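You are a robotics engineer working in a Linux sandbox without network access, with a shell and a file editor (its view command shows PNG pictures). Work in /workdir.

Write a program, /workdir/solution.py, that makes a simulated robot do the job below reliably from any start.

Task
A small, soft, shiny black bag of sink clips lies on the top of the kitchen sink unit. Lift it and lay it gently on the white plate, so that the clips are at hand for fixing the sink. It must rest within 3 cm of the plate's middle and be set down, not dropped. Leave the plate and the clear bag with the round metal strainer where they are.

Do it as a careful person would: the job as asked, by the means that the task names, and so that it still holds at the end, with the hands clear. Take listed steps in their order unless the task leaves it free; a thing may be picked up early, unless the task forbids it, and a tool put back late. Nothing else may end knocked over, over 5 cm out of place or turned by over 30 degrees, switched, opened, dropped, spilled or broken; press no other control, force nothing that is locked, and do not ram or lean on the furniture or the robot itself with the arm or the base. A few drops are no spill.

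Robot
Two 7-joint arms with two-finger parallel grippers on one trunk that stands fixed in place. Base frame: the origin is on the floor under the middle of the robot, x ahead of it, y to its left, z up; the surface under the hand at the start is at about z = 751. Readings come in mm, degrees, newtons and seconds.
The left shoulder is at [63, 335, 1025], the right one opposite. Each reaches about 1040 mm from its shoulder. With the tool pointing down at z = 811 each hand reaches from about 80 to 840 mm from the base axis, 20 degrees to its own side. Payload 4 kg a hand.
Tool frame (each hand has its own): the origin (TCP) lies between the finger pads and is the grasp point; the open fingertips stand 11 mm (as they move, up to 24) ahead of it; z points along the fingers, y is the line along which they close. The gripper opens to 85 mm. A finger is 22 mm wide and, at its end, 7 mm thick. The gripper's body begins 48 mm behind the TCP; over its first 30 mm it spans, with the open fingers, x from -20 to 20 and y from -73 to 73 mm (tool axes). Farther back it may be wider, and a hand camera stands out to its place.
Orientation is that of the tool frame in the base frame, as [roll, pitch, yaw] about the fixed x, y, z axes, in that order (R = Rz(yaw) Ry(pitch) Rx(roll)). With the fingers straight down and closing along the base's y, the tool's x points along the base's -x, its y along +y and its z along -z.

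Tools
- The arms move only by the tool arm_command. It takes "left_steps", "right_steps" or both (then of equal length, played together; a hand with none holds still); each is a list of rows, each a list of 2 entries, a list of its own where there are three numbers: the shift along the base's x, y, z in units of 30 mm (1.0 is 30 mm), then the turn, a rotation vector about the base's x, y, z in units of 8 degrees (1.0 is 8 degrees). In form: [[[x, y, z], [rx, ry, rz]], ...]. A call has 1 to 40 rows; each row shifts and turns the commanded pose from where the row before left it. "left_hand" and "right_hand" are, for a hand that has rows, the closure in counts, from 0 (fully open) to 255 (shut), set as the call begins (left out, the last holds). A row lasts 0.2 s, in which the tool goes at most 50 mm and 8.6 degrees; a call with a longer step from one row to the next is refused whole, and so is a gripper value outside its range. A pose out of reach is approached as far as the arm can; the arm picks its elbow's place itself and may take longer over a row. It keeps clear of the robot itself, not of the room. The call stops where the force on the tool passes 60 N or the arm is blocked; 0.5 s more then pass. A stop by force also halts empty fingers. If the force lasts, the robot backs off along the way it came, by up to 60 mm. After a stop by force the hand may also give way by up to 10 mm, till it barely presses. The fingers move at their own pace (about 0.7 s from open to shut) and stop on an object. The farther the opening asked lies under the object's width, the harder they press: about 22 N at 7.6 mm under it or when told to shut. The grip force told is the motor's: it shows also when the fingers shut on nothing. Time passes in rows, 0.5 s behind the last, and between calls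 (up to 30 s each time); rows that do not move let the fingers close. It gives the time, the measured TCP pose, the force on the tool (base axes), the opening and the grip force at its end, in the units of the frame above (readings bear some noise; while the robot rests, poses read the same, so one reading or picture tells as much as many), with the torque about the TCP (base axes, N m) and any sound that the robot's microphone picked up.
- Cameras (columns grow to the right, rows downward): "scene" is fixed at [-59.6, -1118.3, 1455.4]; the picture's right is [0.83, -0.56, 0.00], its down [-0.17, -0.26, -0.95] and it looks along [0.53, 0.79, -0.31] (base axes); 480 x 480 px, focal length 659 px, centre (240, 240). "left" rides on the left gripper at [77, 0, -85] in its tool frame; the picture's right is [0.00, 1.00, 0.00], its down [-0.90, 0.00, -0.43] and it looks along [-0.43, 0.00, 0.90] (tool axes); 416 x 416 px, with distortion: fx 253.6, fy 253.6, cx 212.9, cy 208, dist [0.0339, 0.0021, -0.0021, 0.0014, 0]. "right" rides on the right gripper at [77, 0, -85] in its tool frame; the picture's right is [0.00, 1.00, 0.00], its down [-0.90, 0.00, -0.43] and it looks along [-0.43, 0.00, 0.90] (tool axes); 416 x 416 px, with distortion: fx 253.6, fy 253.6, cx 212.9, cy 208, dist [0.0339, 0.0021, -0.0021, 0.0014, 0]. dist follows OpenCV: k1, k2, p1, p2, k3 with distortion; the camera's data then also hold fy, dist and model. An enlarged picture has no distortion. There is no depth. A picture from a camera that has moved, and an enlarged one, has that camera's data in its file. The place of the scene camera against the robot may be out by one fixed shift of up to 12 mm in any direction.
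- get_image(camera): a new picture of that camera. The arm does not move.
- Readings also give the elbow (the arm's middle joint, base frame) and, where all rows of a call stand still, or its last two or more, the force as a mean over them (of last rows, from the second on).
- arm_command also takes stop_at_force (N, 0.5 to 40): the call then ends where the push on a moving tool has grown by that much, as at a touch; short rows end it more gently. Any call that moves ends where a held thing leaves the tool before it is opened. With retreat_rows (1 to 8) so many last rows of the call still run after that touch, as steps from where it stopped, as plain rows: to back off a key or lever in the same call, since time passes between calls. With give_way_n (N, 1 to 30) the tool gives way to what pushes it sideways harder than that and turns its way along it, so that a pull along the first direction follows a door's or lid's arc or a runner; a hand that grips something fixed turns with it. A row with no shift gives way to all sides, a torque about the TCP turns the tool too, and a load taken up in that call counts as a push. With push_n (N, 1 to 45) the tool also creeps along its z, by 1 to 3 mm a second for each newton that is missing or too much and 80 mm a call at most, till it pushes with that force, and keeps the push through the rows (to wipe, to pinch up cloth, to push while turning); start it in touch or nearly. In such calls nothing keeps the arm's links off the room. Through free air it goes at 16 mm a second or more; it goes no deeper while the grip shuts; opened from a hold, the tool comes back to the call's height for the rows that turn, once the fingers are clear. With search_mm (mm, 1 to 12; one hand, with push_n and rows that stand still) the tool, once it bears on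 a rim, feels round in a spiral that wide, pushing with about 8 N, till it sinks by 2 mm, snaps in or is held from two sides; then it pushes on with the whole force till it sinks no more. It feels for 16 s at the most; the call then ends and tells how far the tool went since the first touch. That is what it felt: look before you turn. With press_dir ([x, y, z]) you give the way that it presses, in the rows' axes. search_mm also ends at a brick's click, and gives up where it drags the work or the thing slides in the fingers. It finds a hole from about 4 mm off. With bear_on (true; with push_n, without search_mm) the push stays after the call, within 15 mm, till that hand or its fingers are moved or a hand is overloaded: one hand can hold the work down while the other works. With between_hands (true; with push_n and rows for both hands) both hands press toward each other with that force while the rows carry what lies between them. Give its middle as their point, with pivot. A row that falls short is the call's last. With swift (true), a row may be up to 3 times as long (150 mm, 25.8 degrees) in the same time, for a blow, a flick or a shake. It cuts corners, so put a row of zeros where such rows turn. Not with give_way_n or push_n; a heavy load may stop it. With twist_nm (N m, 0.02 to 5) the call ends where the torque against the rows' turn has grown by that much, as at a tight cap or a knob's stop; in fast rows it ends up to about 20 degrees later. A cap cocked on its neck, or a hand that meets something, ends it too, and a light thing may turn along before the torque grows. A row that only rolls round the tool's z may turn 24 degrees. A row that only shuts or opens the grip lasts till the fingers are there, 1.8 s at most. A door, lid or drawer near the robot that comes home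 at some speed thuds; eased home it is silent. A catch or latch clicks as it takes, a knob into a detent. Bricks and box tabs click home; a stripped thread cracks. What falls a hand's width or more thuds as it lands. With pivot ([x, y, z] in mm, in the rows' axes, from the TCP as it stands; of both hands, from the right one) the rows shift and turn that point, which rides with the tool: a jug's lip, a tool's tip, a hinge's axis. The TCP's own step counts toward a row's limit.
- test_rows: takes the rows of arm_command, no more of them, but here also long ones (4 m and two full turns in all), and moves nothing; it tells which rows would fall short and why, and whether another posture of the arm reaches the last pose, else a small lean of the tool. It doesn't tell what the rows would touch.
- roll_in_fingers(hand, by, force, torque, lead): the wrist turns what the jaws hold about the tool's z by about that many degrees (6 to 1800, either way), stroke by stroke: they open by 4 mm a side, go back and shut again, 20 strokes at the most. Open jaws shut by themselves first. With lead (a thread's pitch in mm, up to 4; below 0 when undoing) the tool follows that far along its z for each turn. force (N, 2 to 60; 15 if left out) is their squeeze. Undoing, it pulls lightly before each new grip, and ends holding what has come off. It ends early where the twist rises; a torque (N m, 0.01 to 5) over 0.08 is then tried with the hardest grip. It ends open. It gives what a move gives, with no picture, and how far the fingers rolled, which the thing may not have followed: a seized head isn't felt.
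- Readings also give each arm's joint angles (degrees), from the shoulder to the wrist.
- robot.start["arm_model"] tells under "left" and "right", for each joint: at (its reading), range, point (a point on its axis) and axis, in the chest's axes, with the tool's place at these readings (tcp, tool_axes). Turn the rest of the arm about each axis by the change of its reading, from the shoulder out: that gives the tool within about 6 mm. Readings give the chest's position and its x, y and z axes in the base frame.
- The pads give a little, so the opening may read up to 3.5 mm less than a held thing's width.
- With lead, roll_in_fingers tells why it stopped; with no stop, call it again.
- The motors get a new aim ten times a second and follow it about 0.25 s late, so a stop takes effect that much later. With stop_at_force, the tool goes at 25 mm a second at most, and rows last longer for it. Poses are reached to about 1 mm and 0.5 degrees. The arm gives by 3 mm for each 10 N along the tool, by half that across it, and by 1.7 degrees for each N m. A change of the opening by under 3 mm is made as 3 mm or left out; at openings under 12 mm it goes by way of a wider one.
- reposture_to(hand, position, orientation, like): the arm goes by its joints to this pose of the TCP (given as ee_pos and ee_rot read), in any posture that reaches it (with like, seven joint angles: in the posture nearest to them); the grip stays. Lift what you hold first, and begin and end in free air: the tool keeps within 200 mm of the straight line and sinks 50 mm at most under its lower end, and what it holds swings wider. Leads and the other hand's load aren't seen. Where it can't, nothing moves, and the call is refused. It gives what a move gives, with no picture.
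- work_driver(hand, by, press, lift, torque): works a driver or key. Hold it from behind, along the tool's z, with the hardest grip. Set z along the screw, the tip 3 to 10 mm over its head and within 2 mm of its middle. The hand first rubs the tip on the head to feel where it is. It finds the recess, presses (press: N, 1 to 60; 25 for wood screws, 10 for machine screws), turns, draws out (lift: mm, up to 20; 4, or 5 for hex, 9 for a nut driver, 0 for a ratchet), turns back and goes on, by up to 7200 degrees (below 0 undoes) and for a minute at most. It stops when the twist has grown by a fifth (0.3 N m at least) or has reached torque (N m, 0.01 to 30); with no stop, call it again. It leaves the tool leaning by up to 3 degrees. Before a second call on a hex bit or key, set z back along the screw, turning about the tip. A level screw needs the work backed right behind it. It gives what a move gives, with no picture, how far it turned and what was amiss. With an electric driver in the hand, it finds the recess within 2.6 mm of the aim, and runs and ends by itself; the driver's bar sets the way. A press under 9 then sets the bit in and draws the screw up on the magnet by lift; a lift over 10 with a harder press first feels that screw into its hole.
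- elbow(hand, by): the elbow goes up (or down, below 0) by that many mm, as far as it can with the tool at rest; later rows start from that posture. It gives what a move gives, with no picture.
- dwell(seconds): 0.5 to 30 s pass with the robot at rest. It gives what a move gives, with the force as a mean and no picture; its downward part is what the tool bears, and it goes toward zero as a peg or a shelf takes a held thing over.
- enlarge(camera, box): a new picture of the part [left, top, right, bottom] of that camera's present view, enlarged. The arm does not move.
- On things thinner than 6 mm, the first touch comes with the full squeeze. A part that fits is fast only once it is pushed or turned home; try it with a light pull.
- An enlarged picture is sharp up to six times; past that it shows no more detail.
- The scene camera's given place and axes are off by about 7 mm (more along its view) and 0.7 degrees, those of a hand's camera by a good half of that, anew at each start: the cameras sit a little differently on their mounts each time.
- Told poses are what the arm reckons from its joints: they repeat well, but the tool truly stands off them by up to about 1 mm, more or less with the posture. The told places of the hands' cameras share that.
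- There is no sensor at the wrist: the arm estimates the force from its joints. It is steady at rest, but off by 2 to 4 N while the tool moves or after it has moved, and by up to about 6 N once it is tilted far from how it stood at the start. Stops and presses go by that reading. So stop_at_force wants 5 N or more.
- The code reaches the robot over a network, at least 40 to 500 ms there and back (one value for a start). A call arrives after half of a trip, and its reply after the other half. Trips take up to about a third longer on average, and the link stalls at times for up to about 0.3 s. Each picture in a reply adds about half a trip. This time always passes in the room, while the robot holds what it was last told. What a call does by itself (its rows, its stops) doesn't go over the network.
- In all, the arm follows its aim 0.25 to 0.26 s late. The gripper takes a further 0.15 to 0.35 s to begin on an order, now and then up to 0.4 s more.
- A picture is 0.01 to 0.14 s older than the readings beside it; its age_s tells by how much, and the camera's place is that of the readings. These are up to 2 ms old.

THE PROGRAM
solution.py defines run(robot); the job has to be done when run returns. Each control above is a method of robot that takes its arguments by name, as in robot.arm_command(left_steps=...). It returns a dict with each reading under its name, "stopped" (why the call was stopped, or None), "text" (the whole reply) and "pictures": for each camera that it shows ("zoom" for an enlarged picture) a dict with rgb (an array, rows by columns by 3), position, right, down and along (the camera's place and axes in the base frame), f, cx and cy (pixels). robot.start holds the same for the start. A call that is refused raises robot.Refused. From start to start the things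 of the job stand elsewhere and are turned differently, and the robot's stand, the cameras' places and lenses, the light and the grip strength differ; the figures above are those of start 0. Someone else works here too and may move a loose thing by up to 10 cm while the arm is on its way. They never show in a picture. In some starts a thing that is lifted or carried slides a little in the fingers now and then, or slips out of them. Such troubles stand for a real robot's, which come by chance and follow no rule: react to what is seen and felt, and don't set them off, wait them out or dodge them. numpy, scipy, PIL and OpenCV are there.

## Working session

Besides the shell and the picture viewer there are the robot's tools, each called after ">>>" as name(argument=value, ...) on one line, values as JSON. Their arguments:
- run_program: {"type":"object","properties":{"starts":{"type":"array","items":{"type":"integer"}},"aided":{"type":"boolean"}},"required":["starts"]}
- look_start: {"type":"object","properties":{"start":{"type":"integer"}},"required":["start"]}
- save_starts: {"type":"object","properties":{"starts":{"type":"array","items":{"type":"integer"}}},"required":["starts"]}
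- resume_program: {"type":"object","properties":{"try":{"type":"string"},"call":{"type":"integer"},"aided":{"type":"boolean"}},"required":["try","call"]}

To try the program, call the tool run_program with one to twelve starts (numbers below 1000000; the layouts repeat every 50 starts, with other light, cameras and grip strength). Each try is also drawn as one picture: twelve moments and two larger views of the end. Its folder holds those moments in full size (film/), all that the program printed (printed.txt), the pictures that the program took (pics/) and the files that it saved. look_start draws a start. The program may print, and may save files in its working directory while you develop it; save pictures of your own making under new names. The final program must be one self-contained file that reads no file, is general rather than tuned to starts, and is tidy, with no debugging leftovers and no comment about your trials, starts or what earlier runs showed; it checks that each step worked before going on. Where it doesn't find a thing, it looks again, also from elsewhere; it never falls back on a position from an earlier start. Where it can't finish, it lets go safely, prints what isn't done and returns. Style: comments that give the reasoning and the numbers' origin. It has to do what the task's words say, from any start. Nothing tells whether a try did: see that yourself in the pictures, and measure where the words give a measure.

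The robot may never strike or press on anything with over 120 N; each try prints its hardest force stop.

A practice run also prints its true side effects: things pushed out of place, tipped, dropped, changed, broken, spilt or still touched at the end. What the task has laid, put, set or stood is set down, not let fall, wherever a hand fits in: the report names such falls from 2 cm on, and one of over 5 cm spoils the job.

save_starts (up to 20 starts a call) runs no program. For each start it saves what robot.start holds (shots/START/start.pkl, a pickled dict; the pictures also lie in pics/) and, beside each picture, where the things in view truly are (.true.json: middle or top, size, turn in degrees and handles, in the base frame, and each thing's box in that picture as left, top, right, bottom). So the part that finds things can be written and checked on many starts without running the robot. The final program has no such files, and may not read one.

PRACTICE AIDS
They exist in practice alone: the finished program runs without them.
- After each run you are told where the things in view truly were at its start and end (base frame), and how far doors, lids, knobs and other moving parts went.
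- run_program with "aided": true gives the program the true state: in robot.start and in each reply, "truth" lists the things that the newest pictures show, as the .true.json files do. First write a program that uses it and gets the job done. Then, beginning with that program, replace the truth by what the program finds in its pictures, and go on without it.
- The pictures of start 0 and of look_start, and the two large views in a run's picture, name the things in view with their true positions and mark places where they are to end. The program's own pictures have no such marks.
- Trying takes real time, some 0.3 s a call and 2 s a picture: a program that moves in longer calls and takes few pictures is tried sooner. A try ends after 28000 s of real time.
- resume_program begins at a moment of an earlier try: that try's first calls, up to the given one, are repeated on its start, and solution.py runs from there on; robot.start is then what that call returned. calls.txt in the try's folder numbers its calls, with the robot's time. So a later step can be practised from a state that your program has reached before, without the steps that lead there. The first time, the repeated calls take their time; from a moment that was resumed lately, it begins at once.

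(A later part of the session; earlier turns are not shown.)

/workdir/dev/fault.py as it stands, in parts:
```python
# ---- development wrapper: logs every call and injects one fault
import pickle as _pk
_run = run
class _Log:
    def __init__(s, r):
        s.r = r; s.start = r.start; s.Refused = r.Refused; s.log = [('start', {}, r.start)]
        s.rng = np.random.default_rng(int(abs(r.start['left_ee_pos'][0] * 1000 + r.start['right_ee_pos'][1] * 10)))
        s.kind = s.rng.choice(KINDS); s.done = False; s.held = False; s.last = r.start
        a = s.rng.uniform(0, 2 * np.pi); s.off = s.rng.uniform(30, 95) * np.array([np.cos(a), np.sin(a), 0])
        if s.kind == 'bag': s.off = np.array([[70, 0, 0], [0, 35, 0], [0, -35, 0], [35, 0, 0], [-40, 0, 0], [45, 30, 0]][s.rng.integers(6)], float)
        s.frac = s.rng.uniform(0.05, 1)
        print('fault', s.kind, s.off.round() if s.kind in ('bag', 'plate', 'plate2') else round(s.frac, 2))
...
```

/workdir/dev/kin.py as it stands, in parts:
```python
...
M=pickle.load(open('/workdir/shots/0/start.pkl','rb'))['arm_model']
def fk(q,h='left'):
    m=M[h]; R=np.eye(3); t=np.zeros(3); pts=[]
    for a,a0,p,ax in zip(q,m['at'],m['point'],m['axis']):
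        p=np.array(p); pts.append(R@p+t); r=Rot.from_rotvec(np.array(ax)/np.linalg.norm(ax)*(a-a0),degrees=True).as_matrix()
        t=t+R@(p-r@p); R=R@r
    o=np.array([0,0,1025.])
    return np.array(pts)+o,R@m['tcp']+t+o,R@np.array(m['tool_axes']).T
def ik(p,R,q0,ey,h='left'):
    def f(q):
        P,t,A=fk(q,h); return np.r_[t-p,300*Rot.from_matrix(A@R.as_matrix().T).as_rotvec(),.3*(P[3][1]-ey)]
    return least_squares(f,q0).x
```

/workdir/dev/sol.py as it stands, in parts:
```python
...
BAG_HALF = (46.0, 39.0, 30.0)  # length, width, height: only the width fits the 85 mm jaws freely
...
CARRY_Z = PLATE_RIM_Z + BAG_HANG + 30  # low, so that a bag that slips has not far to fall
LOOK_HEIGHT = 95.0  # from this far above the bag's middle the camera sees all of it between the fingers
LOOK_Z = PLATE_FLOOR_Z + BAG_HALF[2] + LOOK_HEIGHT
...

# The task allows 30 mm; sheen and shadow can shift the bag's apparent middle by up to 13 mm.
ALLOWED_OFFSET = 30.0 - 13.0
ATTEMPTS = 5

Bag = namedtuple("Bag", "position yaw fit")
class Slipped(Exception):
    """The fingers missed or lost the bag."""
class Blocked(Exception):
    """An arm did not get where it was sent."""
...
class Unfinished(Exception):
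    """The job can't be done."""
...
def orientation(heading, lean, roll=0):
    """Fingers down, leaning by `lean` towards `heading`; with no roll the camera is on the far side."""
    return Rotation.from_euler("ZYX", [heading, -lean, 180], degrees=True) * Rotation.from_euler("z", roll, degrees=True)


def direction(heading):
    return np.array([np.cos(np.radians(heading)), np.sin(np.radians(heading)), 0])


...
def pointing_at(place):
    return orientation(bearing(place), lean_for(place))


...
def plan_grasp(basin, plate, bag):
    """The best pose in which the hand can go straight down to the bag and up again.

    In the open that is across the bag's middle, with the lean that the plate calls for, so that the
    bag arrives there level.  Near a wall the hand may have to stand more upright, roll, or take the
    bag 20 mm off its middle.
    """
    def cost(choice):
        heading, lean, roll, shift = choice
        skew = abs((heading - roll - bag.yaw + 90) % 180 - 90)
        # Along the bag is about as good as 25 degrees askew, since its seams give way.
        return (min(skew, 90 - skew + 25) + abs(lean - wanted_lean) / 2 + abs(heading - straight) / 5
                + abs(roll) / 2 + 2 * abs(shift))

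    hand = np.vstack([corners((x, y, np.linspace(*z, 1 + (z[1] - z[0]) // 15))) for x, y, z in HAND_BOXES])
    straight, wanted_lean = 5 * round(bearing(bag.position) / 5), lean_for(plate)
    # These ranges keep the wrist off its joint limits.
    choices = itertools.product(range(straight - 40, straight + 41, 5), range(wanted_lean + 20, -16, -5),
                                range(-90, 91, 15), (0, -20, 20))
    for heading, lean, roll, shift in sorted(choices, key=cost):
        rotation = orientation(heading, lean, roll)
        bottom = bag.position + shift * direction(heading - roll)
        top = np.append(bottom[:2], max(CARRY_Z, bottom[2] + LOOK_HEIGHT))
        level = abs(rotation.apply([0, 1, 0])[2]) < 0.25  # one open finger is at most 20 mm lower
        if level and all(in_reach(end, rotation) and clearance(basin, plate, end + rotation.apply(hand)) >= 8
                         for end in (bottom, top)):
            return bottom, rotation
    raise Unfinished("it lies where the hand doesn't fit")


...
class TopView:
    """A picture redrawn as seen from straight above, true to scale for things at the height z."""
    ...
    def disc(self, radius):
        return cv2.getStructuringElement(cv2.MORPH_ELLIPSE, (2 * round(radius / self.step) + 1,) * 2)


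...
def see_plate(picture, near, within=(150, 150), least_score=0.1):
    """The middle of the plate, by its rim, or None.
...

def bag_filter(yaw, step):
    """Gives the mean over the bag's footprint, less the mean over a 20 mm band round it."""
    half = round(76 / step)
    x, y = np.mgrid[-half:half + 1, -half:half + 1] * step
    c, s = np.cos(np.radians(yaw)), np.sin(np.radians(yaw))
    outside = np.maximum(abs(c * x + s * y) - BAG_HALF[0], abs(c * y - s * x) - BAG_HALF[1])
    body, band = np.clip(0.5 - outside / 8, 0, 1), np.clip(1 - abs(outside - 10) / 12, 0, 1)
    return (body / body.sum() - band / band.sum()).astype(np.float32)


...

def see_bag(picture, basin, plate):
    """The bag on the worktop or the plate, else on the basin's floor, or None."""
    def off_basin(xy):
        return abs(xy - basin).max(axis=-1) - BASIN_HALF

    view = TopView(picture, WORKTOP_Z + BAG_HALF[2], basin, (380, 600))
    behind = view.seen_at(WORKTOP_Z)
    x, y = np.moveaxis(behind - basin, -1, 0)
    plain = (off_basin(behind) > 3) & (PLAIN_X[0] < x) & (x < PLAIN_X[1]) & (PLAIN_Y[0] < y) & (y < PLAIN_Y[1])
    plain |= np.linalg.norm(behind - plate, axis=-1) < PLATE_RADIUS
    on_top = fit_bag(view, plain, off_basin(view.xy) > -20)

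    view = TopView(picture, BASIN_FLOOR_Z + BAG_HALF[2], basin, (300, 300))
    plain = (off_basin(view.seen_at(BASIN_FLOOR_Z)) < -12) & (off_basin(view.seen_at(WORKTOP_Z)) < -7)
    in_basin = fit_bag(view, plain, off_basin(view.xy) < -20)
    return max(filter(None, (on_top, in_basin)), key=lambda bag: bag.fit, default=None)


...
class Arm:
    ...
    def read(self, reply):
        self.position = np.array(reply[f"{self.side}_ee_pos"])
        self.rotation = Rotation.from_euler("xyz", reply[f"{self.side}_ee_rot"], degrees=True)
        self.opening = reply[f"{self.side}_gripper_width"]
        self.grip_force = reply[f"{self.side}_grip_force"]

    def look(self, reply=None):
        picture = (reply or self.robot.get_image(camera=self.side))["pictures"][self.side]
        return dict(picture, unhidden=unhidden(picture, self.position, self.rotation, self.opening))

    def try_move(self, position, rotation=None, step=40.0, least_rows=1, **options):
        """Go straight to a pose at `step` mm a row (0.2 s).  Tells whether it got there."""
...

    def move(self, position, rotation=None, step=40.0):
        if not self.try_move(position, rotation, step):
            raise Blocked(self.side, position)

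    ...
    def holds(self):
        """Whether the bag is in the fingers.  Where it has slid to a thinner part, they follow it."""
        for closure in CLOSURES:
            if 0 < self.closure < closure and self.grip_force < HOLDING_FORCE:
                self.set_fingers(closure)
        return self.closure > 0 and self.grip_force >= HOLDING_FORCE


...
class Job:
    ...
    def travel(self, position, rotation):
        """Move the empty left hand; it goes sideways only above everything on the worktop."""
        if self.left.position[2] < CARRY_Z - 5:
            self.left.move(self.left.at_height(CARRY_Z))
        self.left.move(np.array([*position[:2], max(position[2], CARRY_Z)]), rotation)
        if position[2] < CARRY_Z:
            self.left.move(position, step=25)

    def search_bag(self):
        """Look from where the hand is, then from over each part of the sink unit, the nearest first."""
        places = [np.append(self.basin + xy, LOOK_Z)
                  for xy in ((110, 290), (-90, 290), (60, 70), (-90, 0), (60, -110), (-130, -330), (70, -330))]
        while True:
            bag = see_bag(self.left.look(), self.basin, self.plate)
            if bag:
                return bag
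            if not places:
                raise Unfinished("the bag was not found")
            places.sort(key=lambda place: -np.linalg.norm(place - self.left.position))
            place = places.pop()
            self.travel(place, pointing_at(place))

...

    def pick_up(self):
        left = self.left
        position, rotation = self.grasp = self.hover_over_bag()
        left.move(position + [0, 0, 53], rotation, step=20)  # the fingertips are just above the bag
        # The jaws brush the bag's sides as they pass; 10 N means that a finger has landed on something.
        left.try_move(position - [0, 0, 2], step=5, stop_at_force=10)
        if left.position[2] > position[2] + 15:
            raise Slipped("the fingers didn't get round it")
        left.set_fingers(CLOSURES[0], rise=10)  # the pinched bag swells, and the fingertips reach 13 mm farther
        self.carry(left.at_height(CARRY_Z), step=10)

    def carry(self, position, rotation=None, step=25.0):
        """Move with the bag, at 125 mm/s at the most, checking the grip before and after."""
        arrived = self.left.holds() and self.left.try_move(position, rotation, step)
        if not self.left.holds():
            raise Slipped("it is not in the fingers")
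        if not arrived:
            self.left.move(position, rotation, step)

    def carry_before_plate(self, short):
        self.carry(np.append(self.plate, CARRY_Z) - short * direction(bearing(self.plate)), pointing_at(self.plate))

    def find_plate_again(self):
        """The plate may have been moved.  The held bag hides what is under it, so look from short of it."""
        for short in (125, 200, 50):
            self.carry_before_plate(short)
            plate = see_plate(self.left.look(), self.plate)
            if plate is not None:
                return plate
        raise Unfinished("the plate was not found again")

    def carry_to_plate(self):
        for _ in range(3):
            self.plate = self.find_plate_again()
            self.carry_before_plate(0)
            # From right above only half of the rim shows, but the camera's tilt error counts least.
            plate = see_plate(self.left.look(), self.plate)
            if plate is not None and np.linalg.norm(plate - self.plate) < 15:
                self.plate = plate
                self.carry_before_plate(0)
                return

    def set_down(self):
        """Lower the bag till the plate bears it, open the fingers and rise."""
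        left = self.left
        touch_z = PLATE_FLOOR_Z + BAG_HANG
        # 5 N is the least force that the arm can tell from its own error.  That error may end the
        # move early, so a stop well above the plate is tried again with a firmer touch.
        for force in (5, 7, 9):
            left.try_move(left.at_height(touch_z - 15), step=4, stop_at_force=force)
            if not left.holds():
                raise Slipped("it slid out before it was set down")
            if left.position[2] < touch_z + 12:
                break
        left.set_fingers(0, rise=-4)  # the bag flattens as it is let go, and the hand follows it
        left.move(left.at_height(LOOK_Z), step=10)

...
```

View /workdir/dev/m1.png

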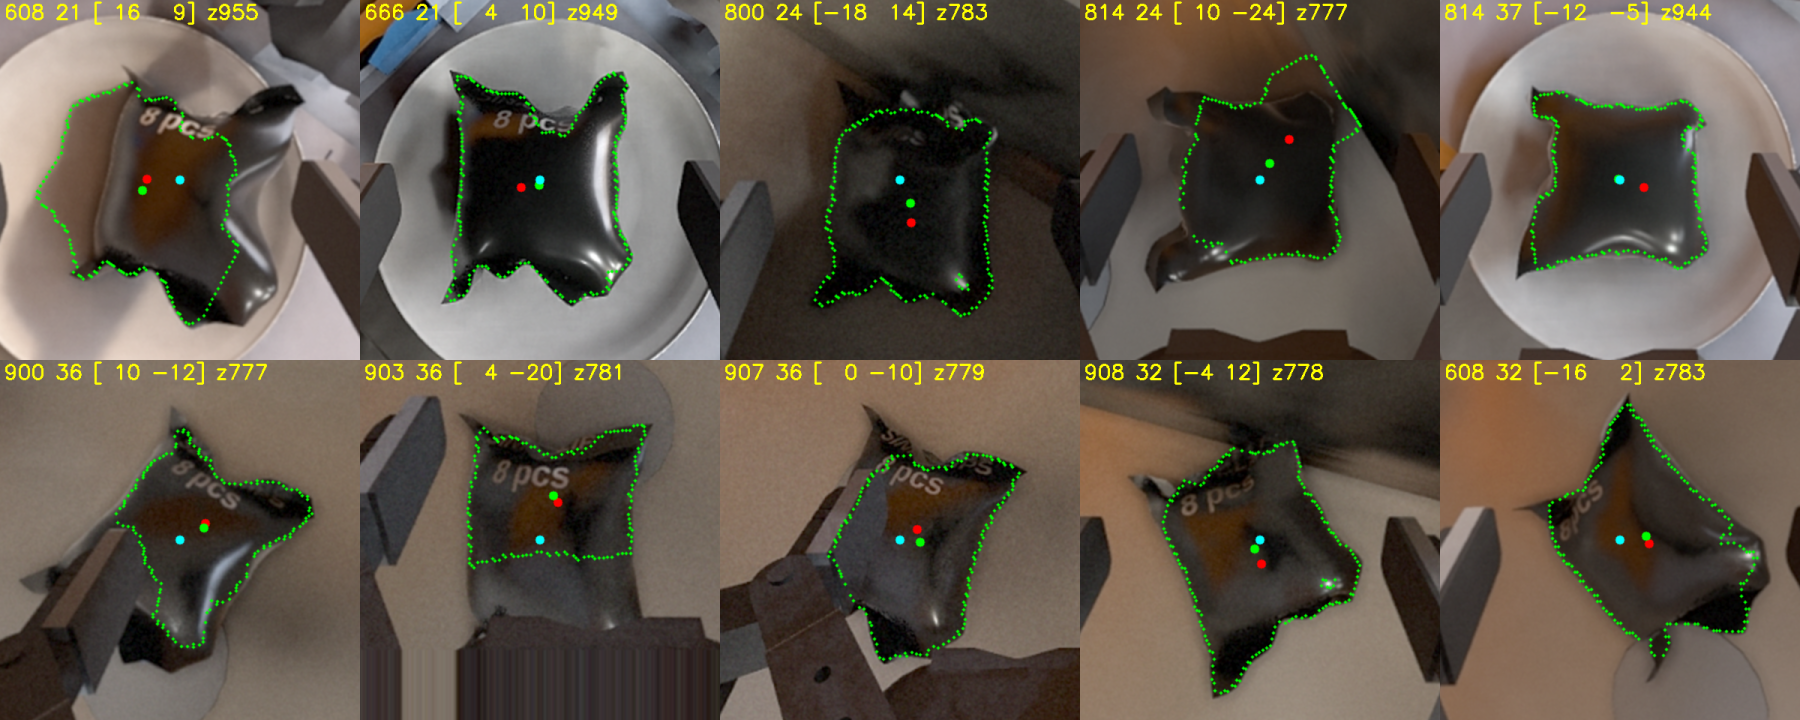

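```bash
cd /workdir; python - <<'EOF'
s=open('dev/sol.py').read()
a=s.index('def bag_filter('); b=s.index('def see_bag(')
s=s[:a]+'''def outside_bag(offset, yaw):
    """How far each (x, y) offset from a bag's middle lies outside its footprint; below 0 it is inside."""
    return np.maximum(abs(offset @ direction(yaw)[:2]) - BAG_HALF[0], abs(offset @ direction(yaw + 90)[:2]) - BAG_HALF[1])


def bag_filter(yaw, step):
    """Gives the mean over the bag's footprint, less the mean over a 20 mm band round it."""
    half = round(76 / step)
    outside = outside_bag(np.dstack(np.mgrid[-half:half + 1, -half:half + 1]) * step, yaw)
    body, band = np.clip(0.5 - outside / 8, 0, 1), np.clip(1 - abs(outside - 10) / 12, 0, 1)
    return (body / body.sum() - band / band.sum()).astype(np.float32)


def fit_bag(view, plain, allowed):
    """The best dark, glinting patch of the bag's size whose middle is in `allowed`, or None.

    Darkness counts in full only before a `plain` background; elsewhere it may as well be the black
    film or a wall.
    """
    plain = plain & view.valid
    if plain.sum() * view.step ** 2 < 12000:  # under twice the bag's area: no background to judge by
        return None
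    light = cv2.GaussianBlur(np.log(view.rgb[..., 1] + 5), (0, 0), 1.0)
    shade = cv2.morphologyEx(light, cv2.MORPH_OPEN, view.disc(8))  # wipes out glints and print
    # Those stand 0.55 log units or more above the bag.  A patch with none is likely a shadow, and counts half.
    weight = allowed * np.clip(cv2.dilate((light - shade) * plain, view.disc(30)) / 0.55, 0.5, 1)
    bags = []
    for shadow in (0.35, 0.75):  # how far soft and hard shadows lie below the background; the bag is darker
        dark = np.clip((np.percentile(shade[plain], 65) - shade - shadow) / 0.4, 0, 1)
        dark = np.where(plain, dark, np.where(view.valid, np.minimum(dark, 0.5), 0.4)).astype(np.float32)
        for yaw in range(-90, 90, 10):
            fit = cv2.filter2D(dark, -1, bag_filter(yaw, view.step)) * weight
            bags.append(Bag(np.append(view.xy[np.unravel_index(fit.argmax(), fit.shape)], view.z), yaw, fit.max()))
    return best_of(bags)


def best_of(bags):
    return max((bag for bag in bags if bag and bag.fit >= LEAST_FIT), key=lambda bag: bag.fit, default=None)


def recentred(picture, bag):
    """Sheen takes from the dark patch and shadow adds to it, so also cut the bag out along its edges.

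    The two ways err differently; the mean of their middles is good to about 10 mm.
    """
    view = TopView(picture, bag.position[2], bag.position[:2], (100, 100), step=1.5)
    outside = outside_bag(view.xy - bag.position[:2], bag.yaw)
    labels = np.select([outside < -15, outside < 3, (outside < 22) & view.valid],
                       [cv2.GC_FGD, cv2.GC_PR_FGD, cv2.GC_PR_BGD], cv2.GC_BGD).astype(np.uint8)
    brightened = (255 * (view.rgb / 255) ** 0.6).astype(np.uint8)  # so that edges in the shade count too
    cv2.grabCut(brightened, labels, None, None, None, 1, cv2.GC_INIT_WITH_MASK)
    middle = view.xy[np.isin(labels, (cv2.GC_FGD, cv2.GC_PR_FGD))].mean(axis=0)
    return bag._replace(position=(bag.position + [*middle, view.z]) / 2)


'''+s[b:]
s=s.replace('''    return max(filter(None, (on_top, in_basin)), key=lambda bag: bag.fit, default=None)
''','''    bag = best_of([on_top, in_basin])
    return recentred(picture, bag) if bag else None
''')
s=s.replace('''# The task allows 30 mm; sheen and shadow can shift the bag's apparent middle by up to 13 mm.
ALLOWED_OFFSET = 30.0 - 13.0
''','''# The bag fits its template with 0.45 to 0.9, shadows and the black film with up to 0.5.
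LEAST_FIT, SURE_FIT = 0.42, 0.55

# The task allows 30 mm, and the bag's middle is seen to about 10 mm.
ALLOWED_OFFSET = 30.0 - 10.0
''')
a=s.index('    def search_bag('); b=s.index('    def pick_up(')
s=s[:a]+'''    def look_for_bag(self):
        return see_bag(self.left.look(), self.basin, self.plate)

    def search_bag(self):
        """Look from here, then from over each part of the sink unit, the nearest first, till there is no doubt."""
        places = [np.append(self.basin + xy, LOOK_Z)
                  for xy in ((110, 290), (-90, 290), (60, 70), (-90, 0), (60, -110), (-130, -330), (70, -330))]
        bag = self.look_for_bag()
        while places and not (bag and bag.fit >= SURE_FIT):
            places.sort(key=lambda place: -np.linalg.norm(place - self.left.position))
            place = places.pop()
            self.travel(place, pointing_at(place))
            bag = best_of([bag, self.look_for_bag()])
        if bag is None:
            raise Unfinished("it was not found")
        return bag

    def hover_over_bag(self):
        """Bring the hand over the bag till it is seen right below, where its place is best known."""
        bag = self.search_bag()
        for _ in range(5):
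            position, rotation = plan_grasp(self.basin, self.plate, bag)
            above = position + [0, 0, LOOK_HEIGHT]
            right_below = np.linalg.norm(above - self.left.position) < 30
            if not right_below or (rotation * self.left.rotation.inv()).magnitude() > np.radians(15):
                self.travel(above, rotation)
            if right_below:
                return position, rotation
            bag = self.look_for_bag() or self.search_bag()
        raise Unfinished("it was never seen twice in the same place")

'''+s[b:]
open('dev/sol.py','w').write(s)
EOF
cat > dev/t9.py <<'EOF'
import sys,time; sys.path.insert(0,'dev')
from sol import *
from multiprocessing import Pool
def cell(a):
    B,pl,x,y,z,yaw=a
    bag=Bag(np.array([*(B+[x,y]),z]),yaw,1)
    try:
        p,R=plan_grasp(B,B+pl,bag); a=R.apply([0,0,1]); xx=R.apply([1,0,0])
        return '%2d@%4d y%4d s%2d'%(np.degrees(np.arccos(-a[2])),np.degrees(np.arctan2(a[1],a[0])),np.degrees(np.arctan2(xx[1],xx[0])),np.linalg.norm(p-bag.position)+.1)
    except Unfinished: return ' '*8+'-'+' '*8
if __name__=='__main__':
  with Pool(2) as P:
    for B,pl in (([511,82],[119,-352]),([511,82],[-157,-303]),([561,-18],[33,-318]),([661,32],[-100,-333])):
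      B=np.array(B,float); t=time.time(); xs=(-176,-140,-100,-50,0,50,100,140,176); print(B,pl); print('     ',' | '.join('%17d'%x for x in xs))
      for y in (180,150,100,0,-100,-150,-180):
        print('%5d'%y,' | '.join(P.map(cell,[(B,pl,x,y,781,-30) for x in xs])))
      print(time.time()-t)
EOF
python dev/t9.py
```

```text
[511.  82.] [119, -352]
                   -176 |              -140 |              -100 |               -50 |                 0 |                50 |               100 |               140 |               176
  180         -         |         -         |         -         |         -         |         -         |         -         |         -         |         -         |         -        
  150 14@ 150 y -29 s20 | 15@ 145 y -35 s 0 | 15@ 145 y -35 s 0 | 15@ 145 y -35 s 0 | 15@ 145 y -35 s 0 | 15@ 145 y -35 s 0 |  4@ 135 y -45 s 0 | 29@  24 y   7 s 0 | 39@  19 y  20 s 0
  100 14@ 150 y -29 s20 |  0@-120 y -29 s 0 | 19@ -30 y -29 s 0 | 34@ -30 y -29 s 0 | 34@ -30 y -29 s 0 | 34@ -30 y -29 s 0 | 34@ -30 y -29 s 0 | 34@ -30 y -29 s 0 | 39@ -25 y -25 s 0
    0 14@ 150 y -29 s20 |  0@-120 y -29 s 0 | 19@ -30 y -29 s 0 | 34@ -30 y -29 s 0 | 34@ -30 y -29 s 0 | 34@ -30 y -29 s 0 | 34@ -30 y -29 s 0 | 34@ -30 y -29 s 0 | 39@ -25 y -25 s 0
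 -100 14@ 155 y -25 s20 |  0@-120 y -29 s 0 | 30@ -45 y -27 s 0 | 34@ -30 y -29 s 0 | 34@ -30 y -29 s 0 | 34@ -30 y -29 s 0 | 34@ -30 y -29 s 0 | 34@ -30 y -29 s 0 | 39@ -25 y -25 s 0
 -150         -         | 15@ -85 y -39 s 0 | 30@ -45 y -27 s 0 | 34@ -30 y -29 s 0 | 34@ -30 y -29 s 0 | 34@ -30 y -29 s 0 | 34@ -30 y -29 s 0 | 34@ -30 y -29 s 0 | 39@ -25 y -25 s 0
 -180         -         | 39@ -95 y -95 s 0 | 39@ -70 y -69 s 0 | 39@ -70 y -69 s 0 | 39@ -70 y -69 s 0 | 39@ -70 y -69 s 0 | 39@ -70 y -69 s 0 | 39@ -70 y -69 s 0 | 34@ -45 y -45 s20
4.086949348449707
[511.  82.] [-157, -303]
                   -176 |              -140 |              -100 |               -50 |                 0 |                50 |               100 |               140 |               176
  180         -         |         -         |         -         |         -         |         -         |         -         |         -         |         -         |         -        
  150 14@ 150 y -29 s20 | 15@ 145 y -35 s 0 | 15@ 145 y -35 s 0 | 15@ 145 y -35 s 0 | 15@ 145 y -35 s 0 | 15@ 145 y -35 s 0 |  4@ 135 y -45 s 0 | 29@  24 y   7 s 0 | 39@  19 y  20 s 0
  100 14@ 150 y -29 s20 |  0@-120 y -29 s 0 | 19@ -30 y -29 s 0 | 34@ -30 y -29 s 0 | 34@ -30 y -29 s 0 | 34@ -30 y -29 s 0 | 34@ -30 y -29 s 0 | 34@ -30 y -29 s 0 | 39@ -25 y -25 s 0
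    0 14@ 150 y -29 s20 |  0@-120 y -29 s 0 | 19@ -30 y -29 s 0 | 34@ -30 y -29 s 0 | 34@ -30 y -29 s 0 | 34@ -30 y -29 s 0 | 34@ -30 y -29 s 0 | 34@ -30 y -29 s 0 | 39@ -25 y -25 s 0
 -100 14@ 155 y -25 s20 |  0@-120 y -29 s 0 | 30@ -45 y -27 s 0 | 34@ -30 y -29 s 0 | 34@ -30 y -29 s 0 | 34@ -30 y -29 s 0 | 34@ -30 y -29 s 0 | 34@ -30 y -29 s 0 | 39@ -25 y -25 s 0
 -150         -         | 35@ -95 y -95 s 0 | 29@ -55 y -37 s 0 | 34@ -30 y -29 s 0 | 34@ -30 y -29 s 0 | 34@ -30 y -29 s 0 | 34@ -30 y -29 s 0 | 34@ -30 y -29 s 0 | 39@ -25 y -25 s 0
 -180         -         | 45@ -95 y -95 s 0 | 35@ -70 y -70 s20 | 39@ -70 y -69 s 0 | 39@ -70 y -69 s 0 | 39@ -70 y -69 s 0 | 39@ -70 y -69 s 0 | 39@ -70 y -69 s 0 | 34@ -45 y -45 s20
4.318597316741943
[561. -18.] [33, -318]
                   -176 |              -140 |              -100 |               -50 |                 0 |                50 |               100 |               140 |               176
  180         -         |         -         |         -         |         -         |         -         |         -         |         -         |         -         |         -        
  150         -         | 10@ 140 y -40 s 0 | 10@ 140 y -40 s 0 | 10@ 140 y -40 s 0 | 10@ 140 y -40 s 0 | 10@ 140 y -40 s 0 | 39@  19 y  19 s 0 | 39@  19 y  19 s 0 | 39@  19 y  19 s 0
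  100 10@ 170 y -10 s20 |  0@ 150 y -29 s 0 | 23@ -30 y -29 s 0 | 34@ -30 y -29 s 0 | 34@ -30 y -29 s 0 | 34@ -30 y -29 s 0 | 34@ -30 y -29 s 0 | 34@ -30 y -29 s 0 | 38@ -25 y -24 s 0
    0 10@ 170 y -10 s20 |  0@ 150 y -29 s 0 | 23@ -30 y -29 s 0 | 38@ -30 y -29 s 0 | 38@ -30 y -29 s 0 | 38@ -30 y -29 s 0 | 38@ -30 y -29 s 0 | 38@ -30 y -29 s 0 | 38@ -25 y -24 s 0
 -100 10@ 160 y  -4 s20 |  0@ 150 y -29 s 0 | 23@ -30 y -29 s 0 | 38@ -30 y -29 s 0 | 38@ -30 y -29 s 0 | 38@ -30 y -29 s 0 | 38@ -30 y -29 s 0 | 38@ -30 y -29 s 0 | 38@ -25 y -24 s 0
 -150         -         | 18@ -80 y -48 s 0 | 23@ -30 y -29 s 0 | 38@ -30 y -29 s 0 | 38@ -30 y -29 s 0 | 38@ -30 y -29 s 0 | 38@ -30 y -29 s 0 | 38@ -30 y -29 s 0 | 38@ -25 y -24 s 0
 -180         -         | 38@ -95 y -95 s 0 | 38@ -70 y -70 s 0 | 38@ -70 y -70 s 0 | 38@ -70 y -70 s 0 | 44@ -70 y -70 s 0 | 38@ -70 y -70 s 0 | 38@ -70 y -70 s 0 | 39@ -45 y -44 s20
4.943357944488525
[661.  32.] [-100, -333]
                   -176 |              -140 |              -100 |               -50 |                 0 |                50 |               100 |               140 |               176
  180         -         |         -         |         -         |         -         |         -         |         -         |         -         |         -         |         -        
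  150 14@ 150 y -29 s20 | 15@ 145 y -35 s 0 | 15@ 145 y -35 s 0 | 15@ 145 y -35 s 0 |  4@ 135 y -45 s 0 | 29@  24 y   7 s 0 | 29@  24 y   7 s 0 | 29@  24 y   7 s 0 | 39@  19 y  20 s 0
  100 14@ 150 y -29 s20 |  0@-120 y -29 s 0 | 19@ -30 y -29 s 0 | 34@ -30 y -29 s 0 | 34@ -30 y -29 s 0 | 34@ -30 y -29 s 0 | 34@ -30 y -29 s 0 | 34@ -30 y -29 s 0 | 39@ -25 y -25 s 0
    0 14@ 150 y -29 s20 |  0@-120 y -29 s 0 | 19@ -30 y -29 s 0 | 34@ -30 y -29 s 0 | 34@ -30 y -29 s 0 | 34@ -30 y -29 s 0 | 34@ -30 y -29 s 0 | 34@ -30 y -29 s 0 | 39@ -25 y -25 s 0
 -100 10@ 175 y  -5 s20 |  0@-120 y -29 s 0 | 19@ -30 y -29 s 0 | 34@ -30 y -29 s 0 | 34@ -30 y -29 s 0 | 34@ -30 y -29 s 0 | 34@ -30 y -29 s 0 | 34@ -30 y -29 s 0 | 39@ -25 y -25 s 0
 -150         -         | 15@ -85 y -39 s 0 | 30@ -45 y -27 s 0 | 34@ -30 y -29 s 0 | 34@ -30 y -29 s 0 | 34@ -30 y -29 s 0 | 34@ -30 y -29 s 0 | 39@ -30 y -30 s 0 | 45@ -25 y -25 s 0
 -180         -         |         -         | 39@ -70 y -69 s 0 | 39@ -70 y -69 s 0 | 39@ -70 y -69 s 0 | 39@ -70 y -69 s 0 | 45@ -70 y -70 s 0 | 55@ -70 y -69 s 0 | 45@ -45 y -44 s20
4.680510759353638
```

```bash
cd /workdir; python - <<'EOF'
s=open('dev/sol.py').read()
s=s.replace("range(-90, 91, 15), (0, -20, 20))","range(-90, 91, 15), (0, -20, 20, -32, 32))")
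s=s.replace('''bag arrives there level.  Near a wall the hand may have to stand more upright, roll, or take the
    bag 20 mm off its middle.''','''bag arrives there level.  Near a wall the hand may have to stand more upright, roll, or take the
    bag off its middle, by so little that the fingers are still on it.''')
s=s.replace('''    def move(self, position, rotation=None, step=40.0):
        if not self.try_move(position, rotation, step):''','''    def move(self, position, rotation=None, step=40.0, **options):
        if not self.try_move(position, rotation, step, **options):''')
s=s.replace('''        if position[2] < CARRY_Z:
            self.left.move(position, step=25)
''','''        if position[2] < CARRY_Z:  # into the basin, whose walls may be near: a touch ends the move
            self.left.move(position, step=5, stop_at_force=15)
''')
a=s.index('    def find_plate_again('); b=s.index('    def set_down(')
s=s[:a]+'''    def find_plate_again(self):
        """The held bag hides what is under it, so look from a little short of the plate.

        From nearer, the camera's tilt error counts less; from farther, a plate that was moved shows.
        """
        for short in (45, 125, 200):
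            self.carry_before_plate(short)
            plate = see_plate(self.left.look(), self.plate)
            if plate is not None:
                return plate
        raise Unfinished("the plate was not found again")

    def carry_to_plate(self):
        """Someone may have moved the plate, so go on looking till two looks agree."""
        for _ in range(4):
            expected, self.plate = self.plate, self.find_plate_again()
            if np.linalg.norm(self.plate - expected) < 20:
                break
        self.carry_before_plate(0)

'''+s[b:]
open('dev/sol.py','w').write(s)
EOF
python dev/t9.py | sed -n '1,10p;21,42p'
```

```text
[511.  82.] [119, -352]
                   -176 |              -140 |              -100 |               -50 |                 0 |                50 |               100 |               140 |               176
  180 15@ 135 y -45 s32 | 15@ 135 y -45 s32 | 15@ 135 y -45 s32 | 15@ 135 y -45 s32 | 15@ 135 y -45 s32 | 15@ 135 y -45 s32 |  9@ 130 y -65 s32 | 39@  34 y  35 s32 | 39@  34 y  35 s32
  150 14@ 150 y -29 s20 | 15@ 145 y -35 s 0 | 15@ 145 y -35 s 0 | 15@ 145 y -35 s 0 | 15@ 145 y -35 s 0 | 15@ 145 y -35 s 0 |  4@ 135 y -45 s 0 | 29@  24 y   7 s 0 | 39@  19 y  20 s 0
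  100 14@ 150 y -29 s20 |  0@-120 y -29 s 0 | 19@ -30 y -29 s 0 | 34@ -30 y -29 s 0 | 34@ -30 y -29 s 0 | 34@ -30 y -29 s 0 | 34@ -30 y -29 s 0 | 34@ -30 y -29 s 0 | 39@ -25 y -25 s 0
    0 14@ 150 y -29 s20 |  0@-120 y -29 s 0 | 19@ -30 y -29 s 0 | 34@ -30 y -29 s 0 | 34@ -30 y -29 s 0 | 34@ -30 y -29 s 0 | 34@ -30 y -29 s 0 | 34@ -30 y -29 s 0 | 39@ -25 y -25 s 0
 -100 14@ 155 y -25 s20 |  0@-120 y -29 s 0 | 30@ -45 y -27 s 0 | 34@ -30 y -29 s 0 | 34@ -30 y -29 s 0 | 34@ -30 y -29 s 0 | 34@ -30 y -29 s 0 | 34@ -30 y -29 s 0 | 39@ -25 y -25 s 0
 -150  9@ -90 y   0 s32 | 15@ -85 y -39 s 0 | 30@ -45 y -27 s 0 | 34@ -30 y -29 s 0 | 34@ -30 y -29 s 0 | 34@ -30 y -29 s 0 | 34@ -30 y -29 s 0 | 34@ -30 y -29 s 0 | 39@ -25 y -25 s 0
 -180         -         | 39@ -95 y -95 s 0 | 39@ -70 y -69 s 0 | 39@ -70 y -69 s 0 | 39@ -70 y -69 s 0 | 39@ -70 y -69 s 0 | 39@ -70 y -69 s 0 | 39@ -70 y -69 s 0 | 34@ -45 y -45 s20
4.217123985290527
[561. -18.] [33, -318]
                   -176 |              -140 |              -100 |               -50 |                 0 |                50 |               100 |               140 |               176
  180         -         | 10@ 130 y -50 s32 | 10@ 130 y -50 s32 | 10@ 130 y -50 s32 | 10@ 130 y -50 s32 | 11@ 125 y -55 s32 |         -         |         -         |         -        
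  150 10@ 150 y -29 s32 | 10@ 140 y -40 s 0 | 10@ 140 y -40 s 0 | 10@ 140 y -40 s 0 | 10@ 140 y -40 s 0 | 10@ 140 y -40 s 0 | 39@  19 y  19 s 0 | 39@  19 y  19 s 0 | 39@  19 y  19 s 0
  100 10@ 150 y -29 s32 |  0@ 150 y -29 s 0 | 23@ -30 y -29 s 0 | 34@ -30 y -29 s 0 | 34@ -30 y -29 s 0 | 34@ -30 y -29 s 0 | 34@ -30 y -29 s 0 | 34@ -30 y -29 s 0 | 38@ -25 y -24 s 0
    0 10@ 150 y -29 s32 |  0@ 150 y -29 s 0 | 23@ -30 y -29 s 0 | 38@ -30 y -29 s 0 | 38@ -30 y -29 s 0 | 38@ -30 y -29 s 0 | 38@ -30 y -29 s 0 | 38@ -30 y -29 s 0 | 38@ -25 y -24 s 0
 -100  5@ 155 y -25 s32 |  0@ 150 y -29 s 0 | 23@ -30 y -29 s 0 | 38@ -30 y -29 s 0 | 38@ -30 y -29 s 0 | 38@ -30 y -29 s 0 | 38@ -30 y -29 s 0 | 38@ -30 y -29 s 0 | 38@ -25 y -24 s 0
 -150  5@ 165 y  45 s32 | 18@ -80 y -48 s 0 | 23@ -30 y -29 s 0 | 38@ -30 y -29 s 0 | 38@ -30 y -29 s 0 | 38@ -30 y -29 s 0 | 38@ -30 y -29 s 0 | 38@ -30 y -29 s 0 | 38@ -25 y -24 s 0
 -180         -         | 38@ -95 y -95 s 0 | 38@ -70 y -70 s 0 | 38@ -70 y -70 s 0 | 38@ -70 y -70 s 0 | 44@ -70 y -70 s 0 | 38@ -70 y -70 s 0 | 38@ -70 y -70 s 0 | 39@ -45 y -44 s20
5.279309034347534
[661.  32.] [-100, -333]
                   -176 |              -140 |              -100 |               -50 |                 0 |                50 |               100 |               140 |               176
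  180 15@ 135 y -45 s32 | 15@ 135 y -45 s32 | 15@ 135 y -45 s32 |  9@ 130 y -50 s32 | 10@ 130 y-110 s32 |         -         |         -         |         -         |         -        
  150 14@ 150 y -29 s20 | 15@ 145 y -35 s 0 | 15@ 145 y -35 s 0 | 15@ 145 y -35 s 0 |  4@ 135 y -45 s 0 | 29@  24 y   7 s 0 | 29@  24 y   7 s 0 | 29@  24 y   7 s 0 | 39@  19 y  20 s 0
  100 14@ 150 y -29 s20 |  0@-120 y -29 s 0 | 19@ -30 y -29 s 0 | 34@ -30 y -29 s 0 | 34@ -30 y -29 s 0 | 34@ -30 y -29 s 0 | 34@ -30 y -29 s 0 | 34@ -30 y -29 s 0 | 39@ -25 y -25 s 0
    0 14@ 150 y -29 s20 |  0@-120 y -29 s 0 | 19@ -30 y -29 s 0 | 34@ -30 y -29 s 0 | 34@ -30 y -29 s 0 | 34@ -30 y -29 s 0 | 34@ -30 y -29 s 0 | 34@ -30 y -29 s 0 | 39@ -25 y -25 s 0
 -100 10@ 175 y  -5 s20 |  0@-120 y -29 s 0 | 19@ -30 y -29 s 0 | 34@ -30 y -29 s 0 | 34@ -30 y -29 s 0 | 34@ -30 y -29 s 0 | 34@ -30 y -29 s 0 | 34@ -30 y -29 s 0 | 39@ -25 y -25 s 0
 -150  4@ 175 y  25 s32 | 15@ -85 y -39 s 0 | 30@ -45 y -27 s 0 | 34@ -30 y -29 s 0 | 34@ -30 y -29 s 0 | 34@ -30 y -29 s 0 | 34@ -30 y -29 s 0 | 39@ -30 y -30 s 0 | 45@ -25 y -25 s 0
 -180         -         | 29@ -85 y-102 s32 | 39@ -70 y -69 s 0 | 39@ -70 y -69 s 0 | 39@ -70 y -69 s 0 | 39@ -70 y -69 s 0 | 45@ -70 y -70 s 0 | 55@ -70 y -69 s 0 | 45@ -45 y -44 s20
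5.077773571014404
```

```bash
cd /workdir; cat dev/kin.py | head -70; grep -l test_rows -r dev runs/*/calls.txt 2>/dev/null | head
```

```text
import numpy as np,pickle
from scipy.spatial.transform import Rotation as Rot
from scipy.optimize import least_squares
M=pickle.load(open('/workdir/shots/0/start.pkl','rb'))['arm_model']
def fk(q,h='left'):
    m=M[h]; R=np.eye(3); t=np.zeros(3); pts=[]
    for a,a0,p,ax in zip(q,m['at'],m['point'],m['axis']):
        p=np.array(p); pts.append(R@p+t); r=Rot.from_rotvec(np.array(ax)/np.linalg.norm(ax)*(a-a0),degrees=True).as_matrix()
        t=t+R@(p-r@p); R=R@r
    o=np.array([0,0,1025.])
    return np.array(pts)+o,R@m['tcp']+t+o,R@np.array(m['tool_axes']).T
def ik(p,R,q0,ey,h='left'):
    def f(q):
        P,t,A=fk(q,h); return np.r_[t-p,300*Rot.from_matrix(A@R.as_matrix().T).as_rotvec(),.3*(P[3][1]-ey)]
    return least_squares(f,q0).x
dev/e1.py
runs/002_start3/calls.txt
```

```bash
cd /workdir; cat > dev/t27.py <<'EOF'
import sys; sys.path.insert(0,'dev')
from kin import *; from sol import orientation
np.set_printoptions(suppress=True,precision=0,linewidth=200)
print(M['left']['range'])
for P in ([660,165,781],[610,262,781],[760,212,781]):
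  q=np.array([30,34,60,88,-65,53,64.])
  for h in range(-10,91,20):
    q=ik(np.array(P),orientation(h,35),q,200); pts,t,A=fk(q); print(P,h,q,pts[3],t-P)
EOF
python dev/t27.py
```

```text
[[-175.0, 175.0], [-126.0, 126.0], [-175.0, 175.0], [2.0, 145.0], [-175.0, 175.0], [-117.0, 117.0], [-175.0, 175.0]]
[660, 165, 781] -10 [ 26.  47.  13. 107.  25.  -9. -36.] [ 338.  200. 1313.] [-0. -0.  0.]
[660, 165, 781] 10 [  26.   48.    2.  102.   90.   18. -120.] [ 344.  200. 1307.] [ 0. -0.  0.]
[660, 165, 781] 30 [  24.   52.   -9.   92.   70.   39. -117.] [ 363.  200. 1286.] [-0. -0.  0.]
[660, 165, 781] 50 [  22.   58.  -18.   78.   62.   59. -122.] [ 392.  200. 1249.] [-0. -0.  0.]
[660, 165, 781] 70 [  21.   66.  -26.   61.   59.   78. -129.] [ 421.  200. 1197.] [-0.  0. -0.]
[660, 165, 781] 90 [  20.   77.  -38.   39.   64.   97. -136.] [ 447.  200. 1126.] [0. 0. 0.]
[610, 262, 781] -10 [  27.   46.   30.  121. -134.   28.  129.] [ 333.  200. 1317.] [ 0. -0. -0.]
[610, 262, 781] 10 [  27.   44.   18.  119. -194.   13.  167.] [ 323.  200. 1327.] [0. 0. 0.]
[610, 262, 781] 30 [  27.   45.    8.  111. -274.   22.  226.] [ 329.  200. 1321.] [-0. -0. -0.]
[610, 262, 781] 50 [  25.   49.    0.  100. -299.   39.  234.] [ 349.  200. 1302.] [-0. -0.  0.]
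[610, 262, 781] 70 [  23.   54.   -4.   86. -312.   56.  231.] [ 374.  200. 1273.] [-0. -0. -0.]
[610, 262, 781] 90 [  22.   60.   -4.   71. -322.   71.  226.] [ 399.  200. 1237.] [-0. -0.  0.]
[760, 212, 781] -10 [ 23.  54.  24.  89. -82.  16.  72.] [ 378.  200. 1268.] [0. 0. 0.]
[760, 212, 781] 10 [ 23.  54.  13.  86.  29.  11. -55.] [ 377.  200. 1269.] [-0.  0.  0.]
[760, 212, 781] 30 [ 22.  58.   3.  76.  48.  33. -89.] [ 391.  200. 1250.] [-0.  0.  0.]
[760, 212, 781] 50 [  21.   64.   -6.   60.   49.   56. -101.] [ 415.  200. 1209.] [-0.  0.  0.]
[760, 212, 781] 70 [  19.   75.  -17.   35.   53.   80. -109.] [ 445.  200. 1135.] [-0. -0.  0.]
[760, 212, 781] 90 [  22.   90.  -95.    4.  127.  102. -112.] [ 455.  184. 1030.] [-11.   6.  -0.]
```

```bash
cd /workdir; python - <<'EOF'
s=open('dev/sol.py').read()
s=s.replace("range(straight - 40, straight + 41, 5)","range(straight - 40, straight + 81, 5)")
a=s.index('    def carry(self'); b=s.index('    def carry_before_plate(')
s=s[:a]+'''    def carry(self, position, rotation=None, step=25.0):
        """Move with the bag, at 125 mm/s at the most, checking the grip before and after."""
        for _ in range(3):  # a bag that slides in the fingers ends the move early
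            arrived = self.left.holds() and self.left.try_move(position, rotation, step)
            if not self.left.holds():
                raise Slipped("it is not in the fingers")
            if arrived:
                return
        raise Blocked("left", position)

'''+s[b:]
open('dev/sol.py','w').write(s)
f=open('dev/fault.py').read()
f=f.replace("s.frac = s.rng.uniform(0.05, 1)","s.frac = s.rng.uniform(*FRAC)").replace("[[70, 0, 0], [0, 35","[[-30, 20, 0], [0, 35").replace("import pickle as _pk","import pickle as _pk\nFRAC = (0.05, 1)")
open('dev/fault.py','w').write(f)
EOF
(cat dev/sol.py dev/fault.py; echo "KINDS=['slip']; FRAC=(0.08,0.2)") > solution.py
```

```text
(no output)
```

>>> run_program(starts=[1000,1001,1002,1003,1005,1010,1016,1018], aided=true)

```text
start 1000: the program ran to its end; ended at 97 s after 46 calls; force stops 0; side effects: none; picture: runs/019_start1000/film.png
truly, at the start (base frame, mm): sink clip pack middle [674.0, 297.0, 947.0]; side plate middle [594.0, -336.0, 927.0], turned -128.0 degrees; strainer kit bag middle [420.0, 320.0, 935.0]; bagged sink strainer middle [420.0, 320.0, 928.0], turned -90.0 degrees
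truly, at the end (base frame, mm): sink clip pack middle [598.0, -343.0, 945.0]; side plate middle [594.0, -336.0, 927.0], turned -128.0 degrees
fault slip 0.09
Looking for the bag again: it is not in the fingers.
Done: the bag lies 15 mm from the plate's middle.

start 1001: the program ran to its end; ended at 73 s after 36 calls; force stops 0; side effects: none; picture: runs/019_start1001/film.png
truly, at the start (base frame, mm): sink clip pack middle [674.0, 347.0, 947.0]; side plate middle [409.0, -300.0, 927.0], turned 175.0 degrees; strainer kit bag middle [420.0, 370.0, 935.0]; bagged sink strainer middle [420.0, 370.0, 928.0], turned -90.0 degrees
truly, at the end (base frame, mm): sink clip pack middle [415.0, -315.0, 949.0]; side plate middle [409.0, -300.0, 927.0], turned 175.0 degrees
fault slip 0.2
Looking for the bag again: it is not in the fingers.
Done: the bag lies 16 mm from the plate's middle.

start 1002: the program ran to its end; ended at 83 s after 36 calls; force stops 0; side effects: none; picture: runs/019_start1002/film.png
truly, at the start (base frame, mm): sink clip pack middle [624.0, 297.0, 947.0]; side plate middle [464.0, -355.0, 927.0], turned 165.0 degrees; strainer kit bag middle [370.0, 320.0, 935.0]; bagged sink strainer middle [370.0, 320.0, 928.0], turned -90.0 degrees
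truly, at the end (base frame, mm): sink clip pack middle [467.0, -358.0, 945.0]; side plate middle [464.0, -355.0, 927.0], turned 165.0 degrees
fault slip 0.13
Looking for the bag again: it is not in the fingers.
Done: the bag lies 9 mm from the plate's middle.

start 1003: the program ran to its end; ended at 67 s after 34 calls; force stops 0; side effects: none; picture: runs/019_start1003/film.png
truly, at the start (base frame, mm): sink clip pack middle [724.0, 347.0, 947.0]; side plate middle [443.0, -272.0, 927.0], turned -87.0 degrees; strainer kit bag middle [470.0, 370.0, 935.0]; bagged sink strainer middle [470.0, 370.0, 928.0], turned -90.0 degrees
truly, at the end (base frame, mm): sink clip pack middle [445.0, -275.0, 948.0]; side plate middle [443.0, -272.0, 927.0], turned -87.0 degrees
fault slip 0.09
Looking for the bag again: it is not in the fingers.
Done: the bag lies 4 mm from the plate's middle.

start 1005: the program ran to its end; ended at 153 s after 62 calls; force stops 0; side effects: none; picture: runs/019_start1005/film.png
truly, at the start (base frame, mm): sink clip pack middle [674.0, 347.0, 947.0]; side plate middle [665.0, -315.0, 927.0], turned 65.0 degrees; strainer kit bag middle [420.0, 370.0, 935.0]; bagged sink strainer middle [420.0, 370.0, 928.0], turned -90.0 degrees
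truly, at the end (base frame, mm): sink clip pack middle [654.0, -304.0, 950.0]; side plate middle [665.0, -315.0, 927.0], turned 65.0 degrees
fault slip 0.19
Looking for the bag again: it is not in the fingers.
Looking for the bag again: it is not in the fingers.
Looking for the bag again: it is not in the fingers.
Done: the bag lies 12 mm from the plate's middle.

start 1010: the program ran to its end; ended at 81 s after 36 calls; force stops 0; side effects: none; picture: runs/019_start1010/film.png
truly, at the start (base frame, mm): sink clip pack middle [624.0, 397.0, 947.0]; side plate middle [354.0, -221.0, 927.0], turned 8.0 degrees; strainer kit bag middle [370.0, 420.0, 935.0]; bagged sink strainer middle [370.0, 420.0, 928.0], turned -90.0 degrees
truly, at the end (base frame, mm): sink clip pack middle [357.0, -221.0, 949.0]; side plate middle [354.0, -221.0, 927.0], turned 8.0 degrees
fault slip 0.18
Looking for the bag again: it is not in the fingers.
Done: the bag lies 6 mm from the plate's middle.

start 1016: the program ran to its end; ended at 99 s after 39 calls; force stops 0; side effects: none; picture: runs/019_start1016/film.png
truly, at the start (base frame, mm): sink clip pack middle [624.0, 397.0, 947.0]; side plate middle [630.0, -270.0, 927.0], turned 175.0 degrees; strainer kit bag middle [370.0, 420.0, 935.0]; bagged sink strainer middle [370.0, 420.0, 928.0], turned -90.0 degrees
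truly, at the end (base frame, mm): sink clip pack middle [630.0, -269.0, 949.0]; side plate middle [630.0, -270.0, 927.0], turned 175.0 degrees
fault slip 0.16
Looking for the bag again: it is not in the fingers.
Done: the bag lies 3 mm from the plate's middle.

start 1018: the program ran to its end; ended at 176 s after 74 calls; force stops 0; side effects: none; picture: runs/019_start1018/film.png
truly, at the start (base frame, mm): sink clip pack middle [774.0, 347.0, 947.0]; side plate middle [561.0, -301.0, 927.0], turned 112.0 degrees; strainer kit bag middle [520.0, 370.0, 935.0]; bagged sink strainer middle [520.0, 370.0, 928.0], turned -90.0 degrees
truly, at the end (base frame, mm): sink clip pack middle [566.0, -303.0, 944.0]; side plate middle [561.0, -301.0, 927.0], turned 112.0 degrees
fault slip 0.1
Looking for the bag again: it is not in the fingers.
Looking for the bag again: the fingers didn't get round it.
Beginning again: the left hand didn't get to [727. 187. 834.].
Looking for the bag again: the fingers didn't get round it.
Done: the bag lies 5 mm from the plate's middle.
```

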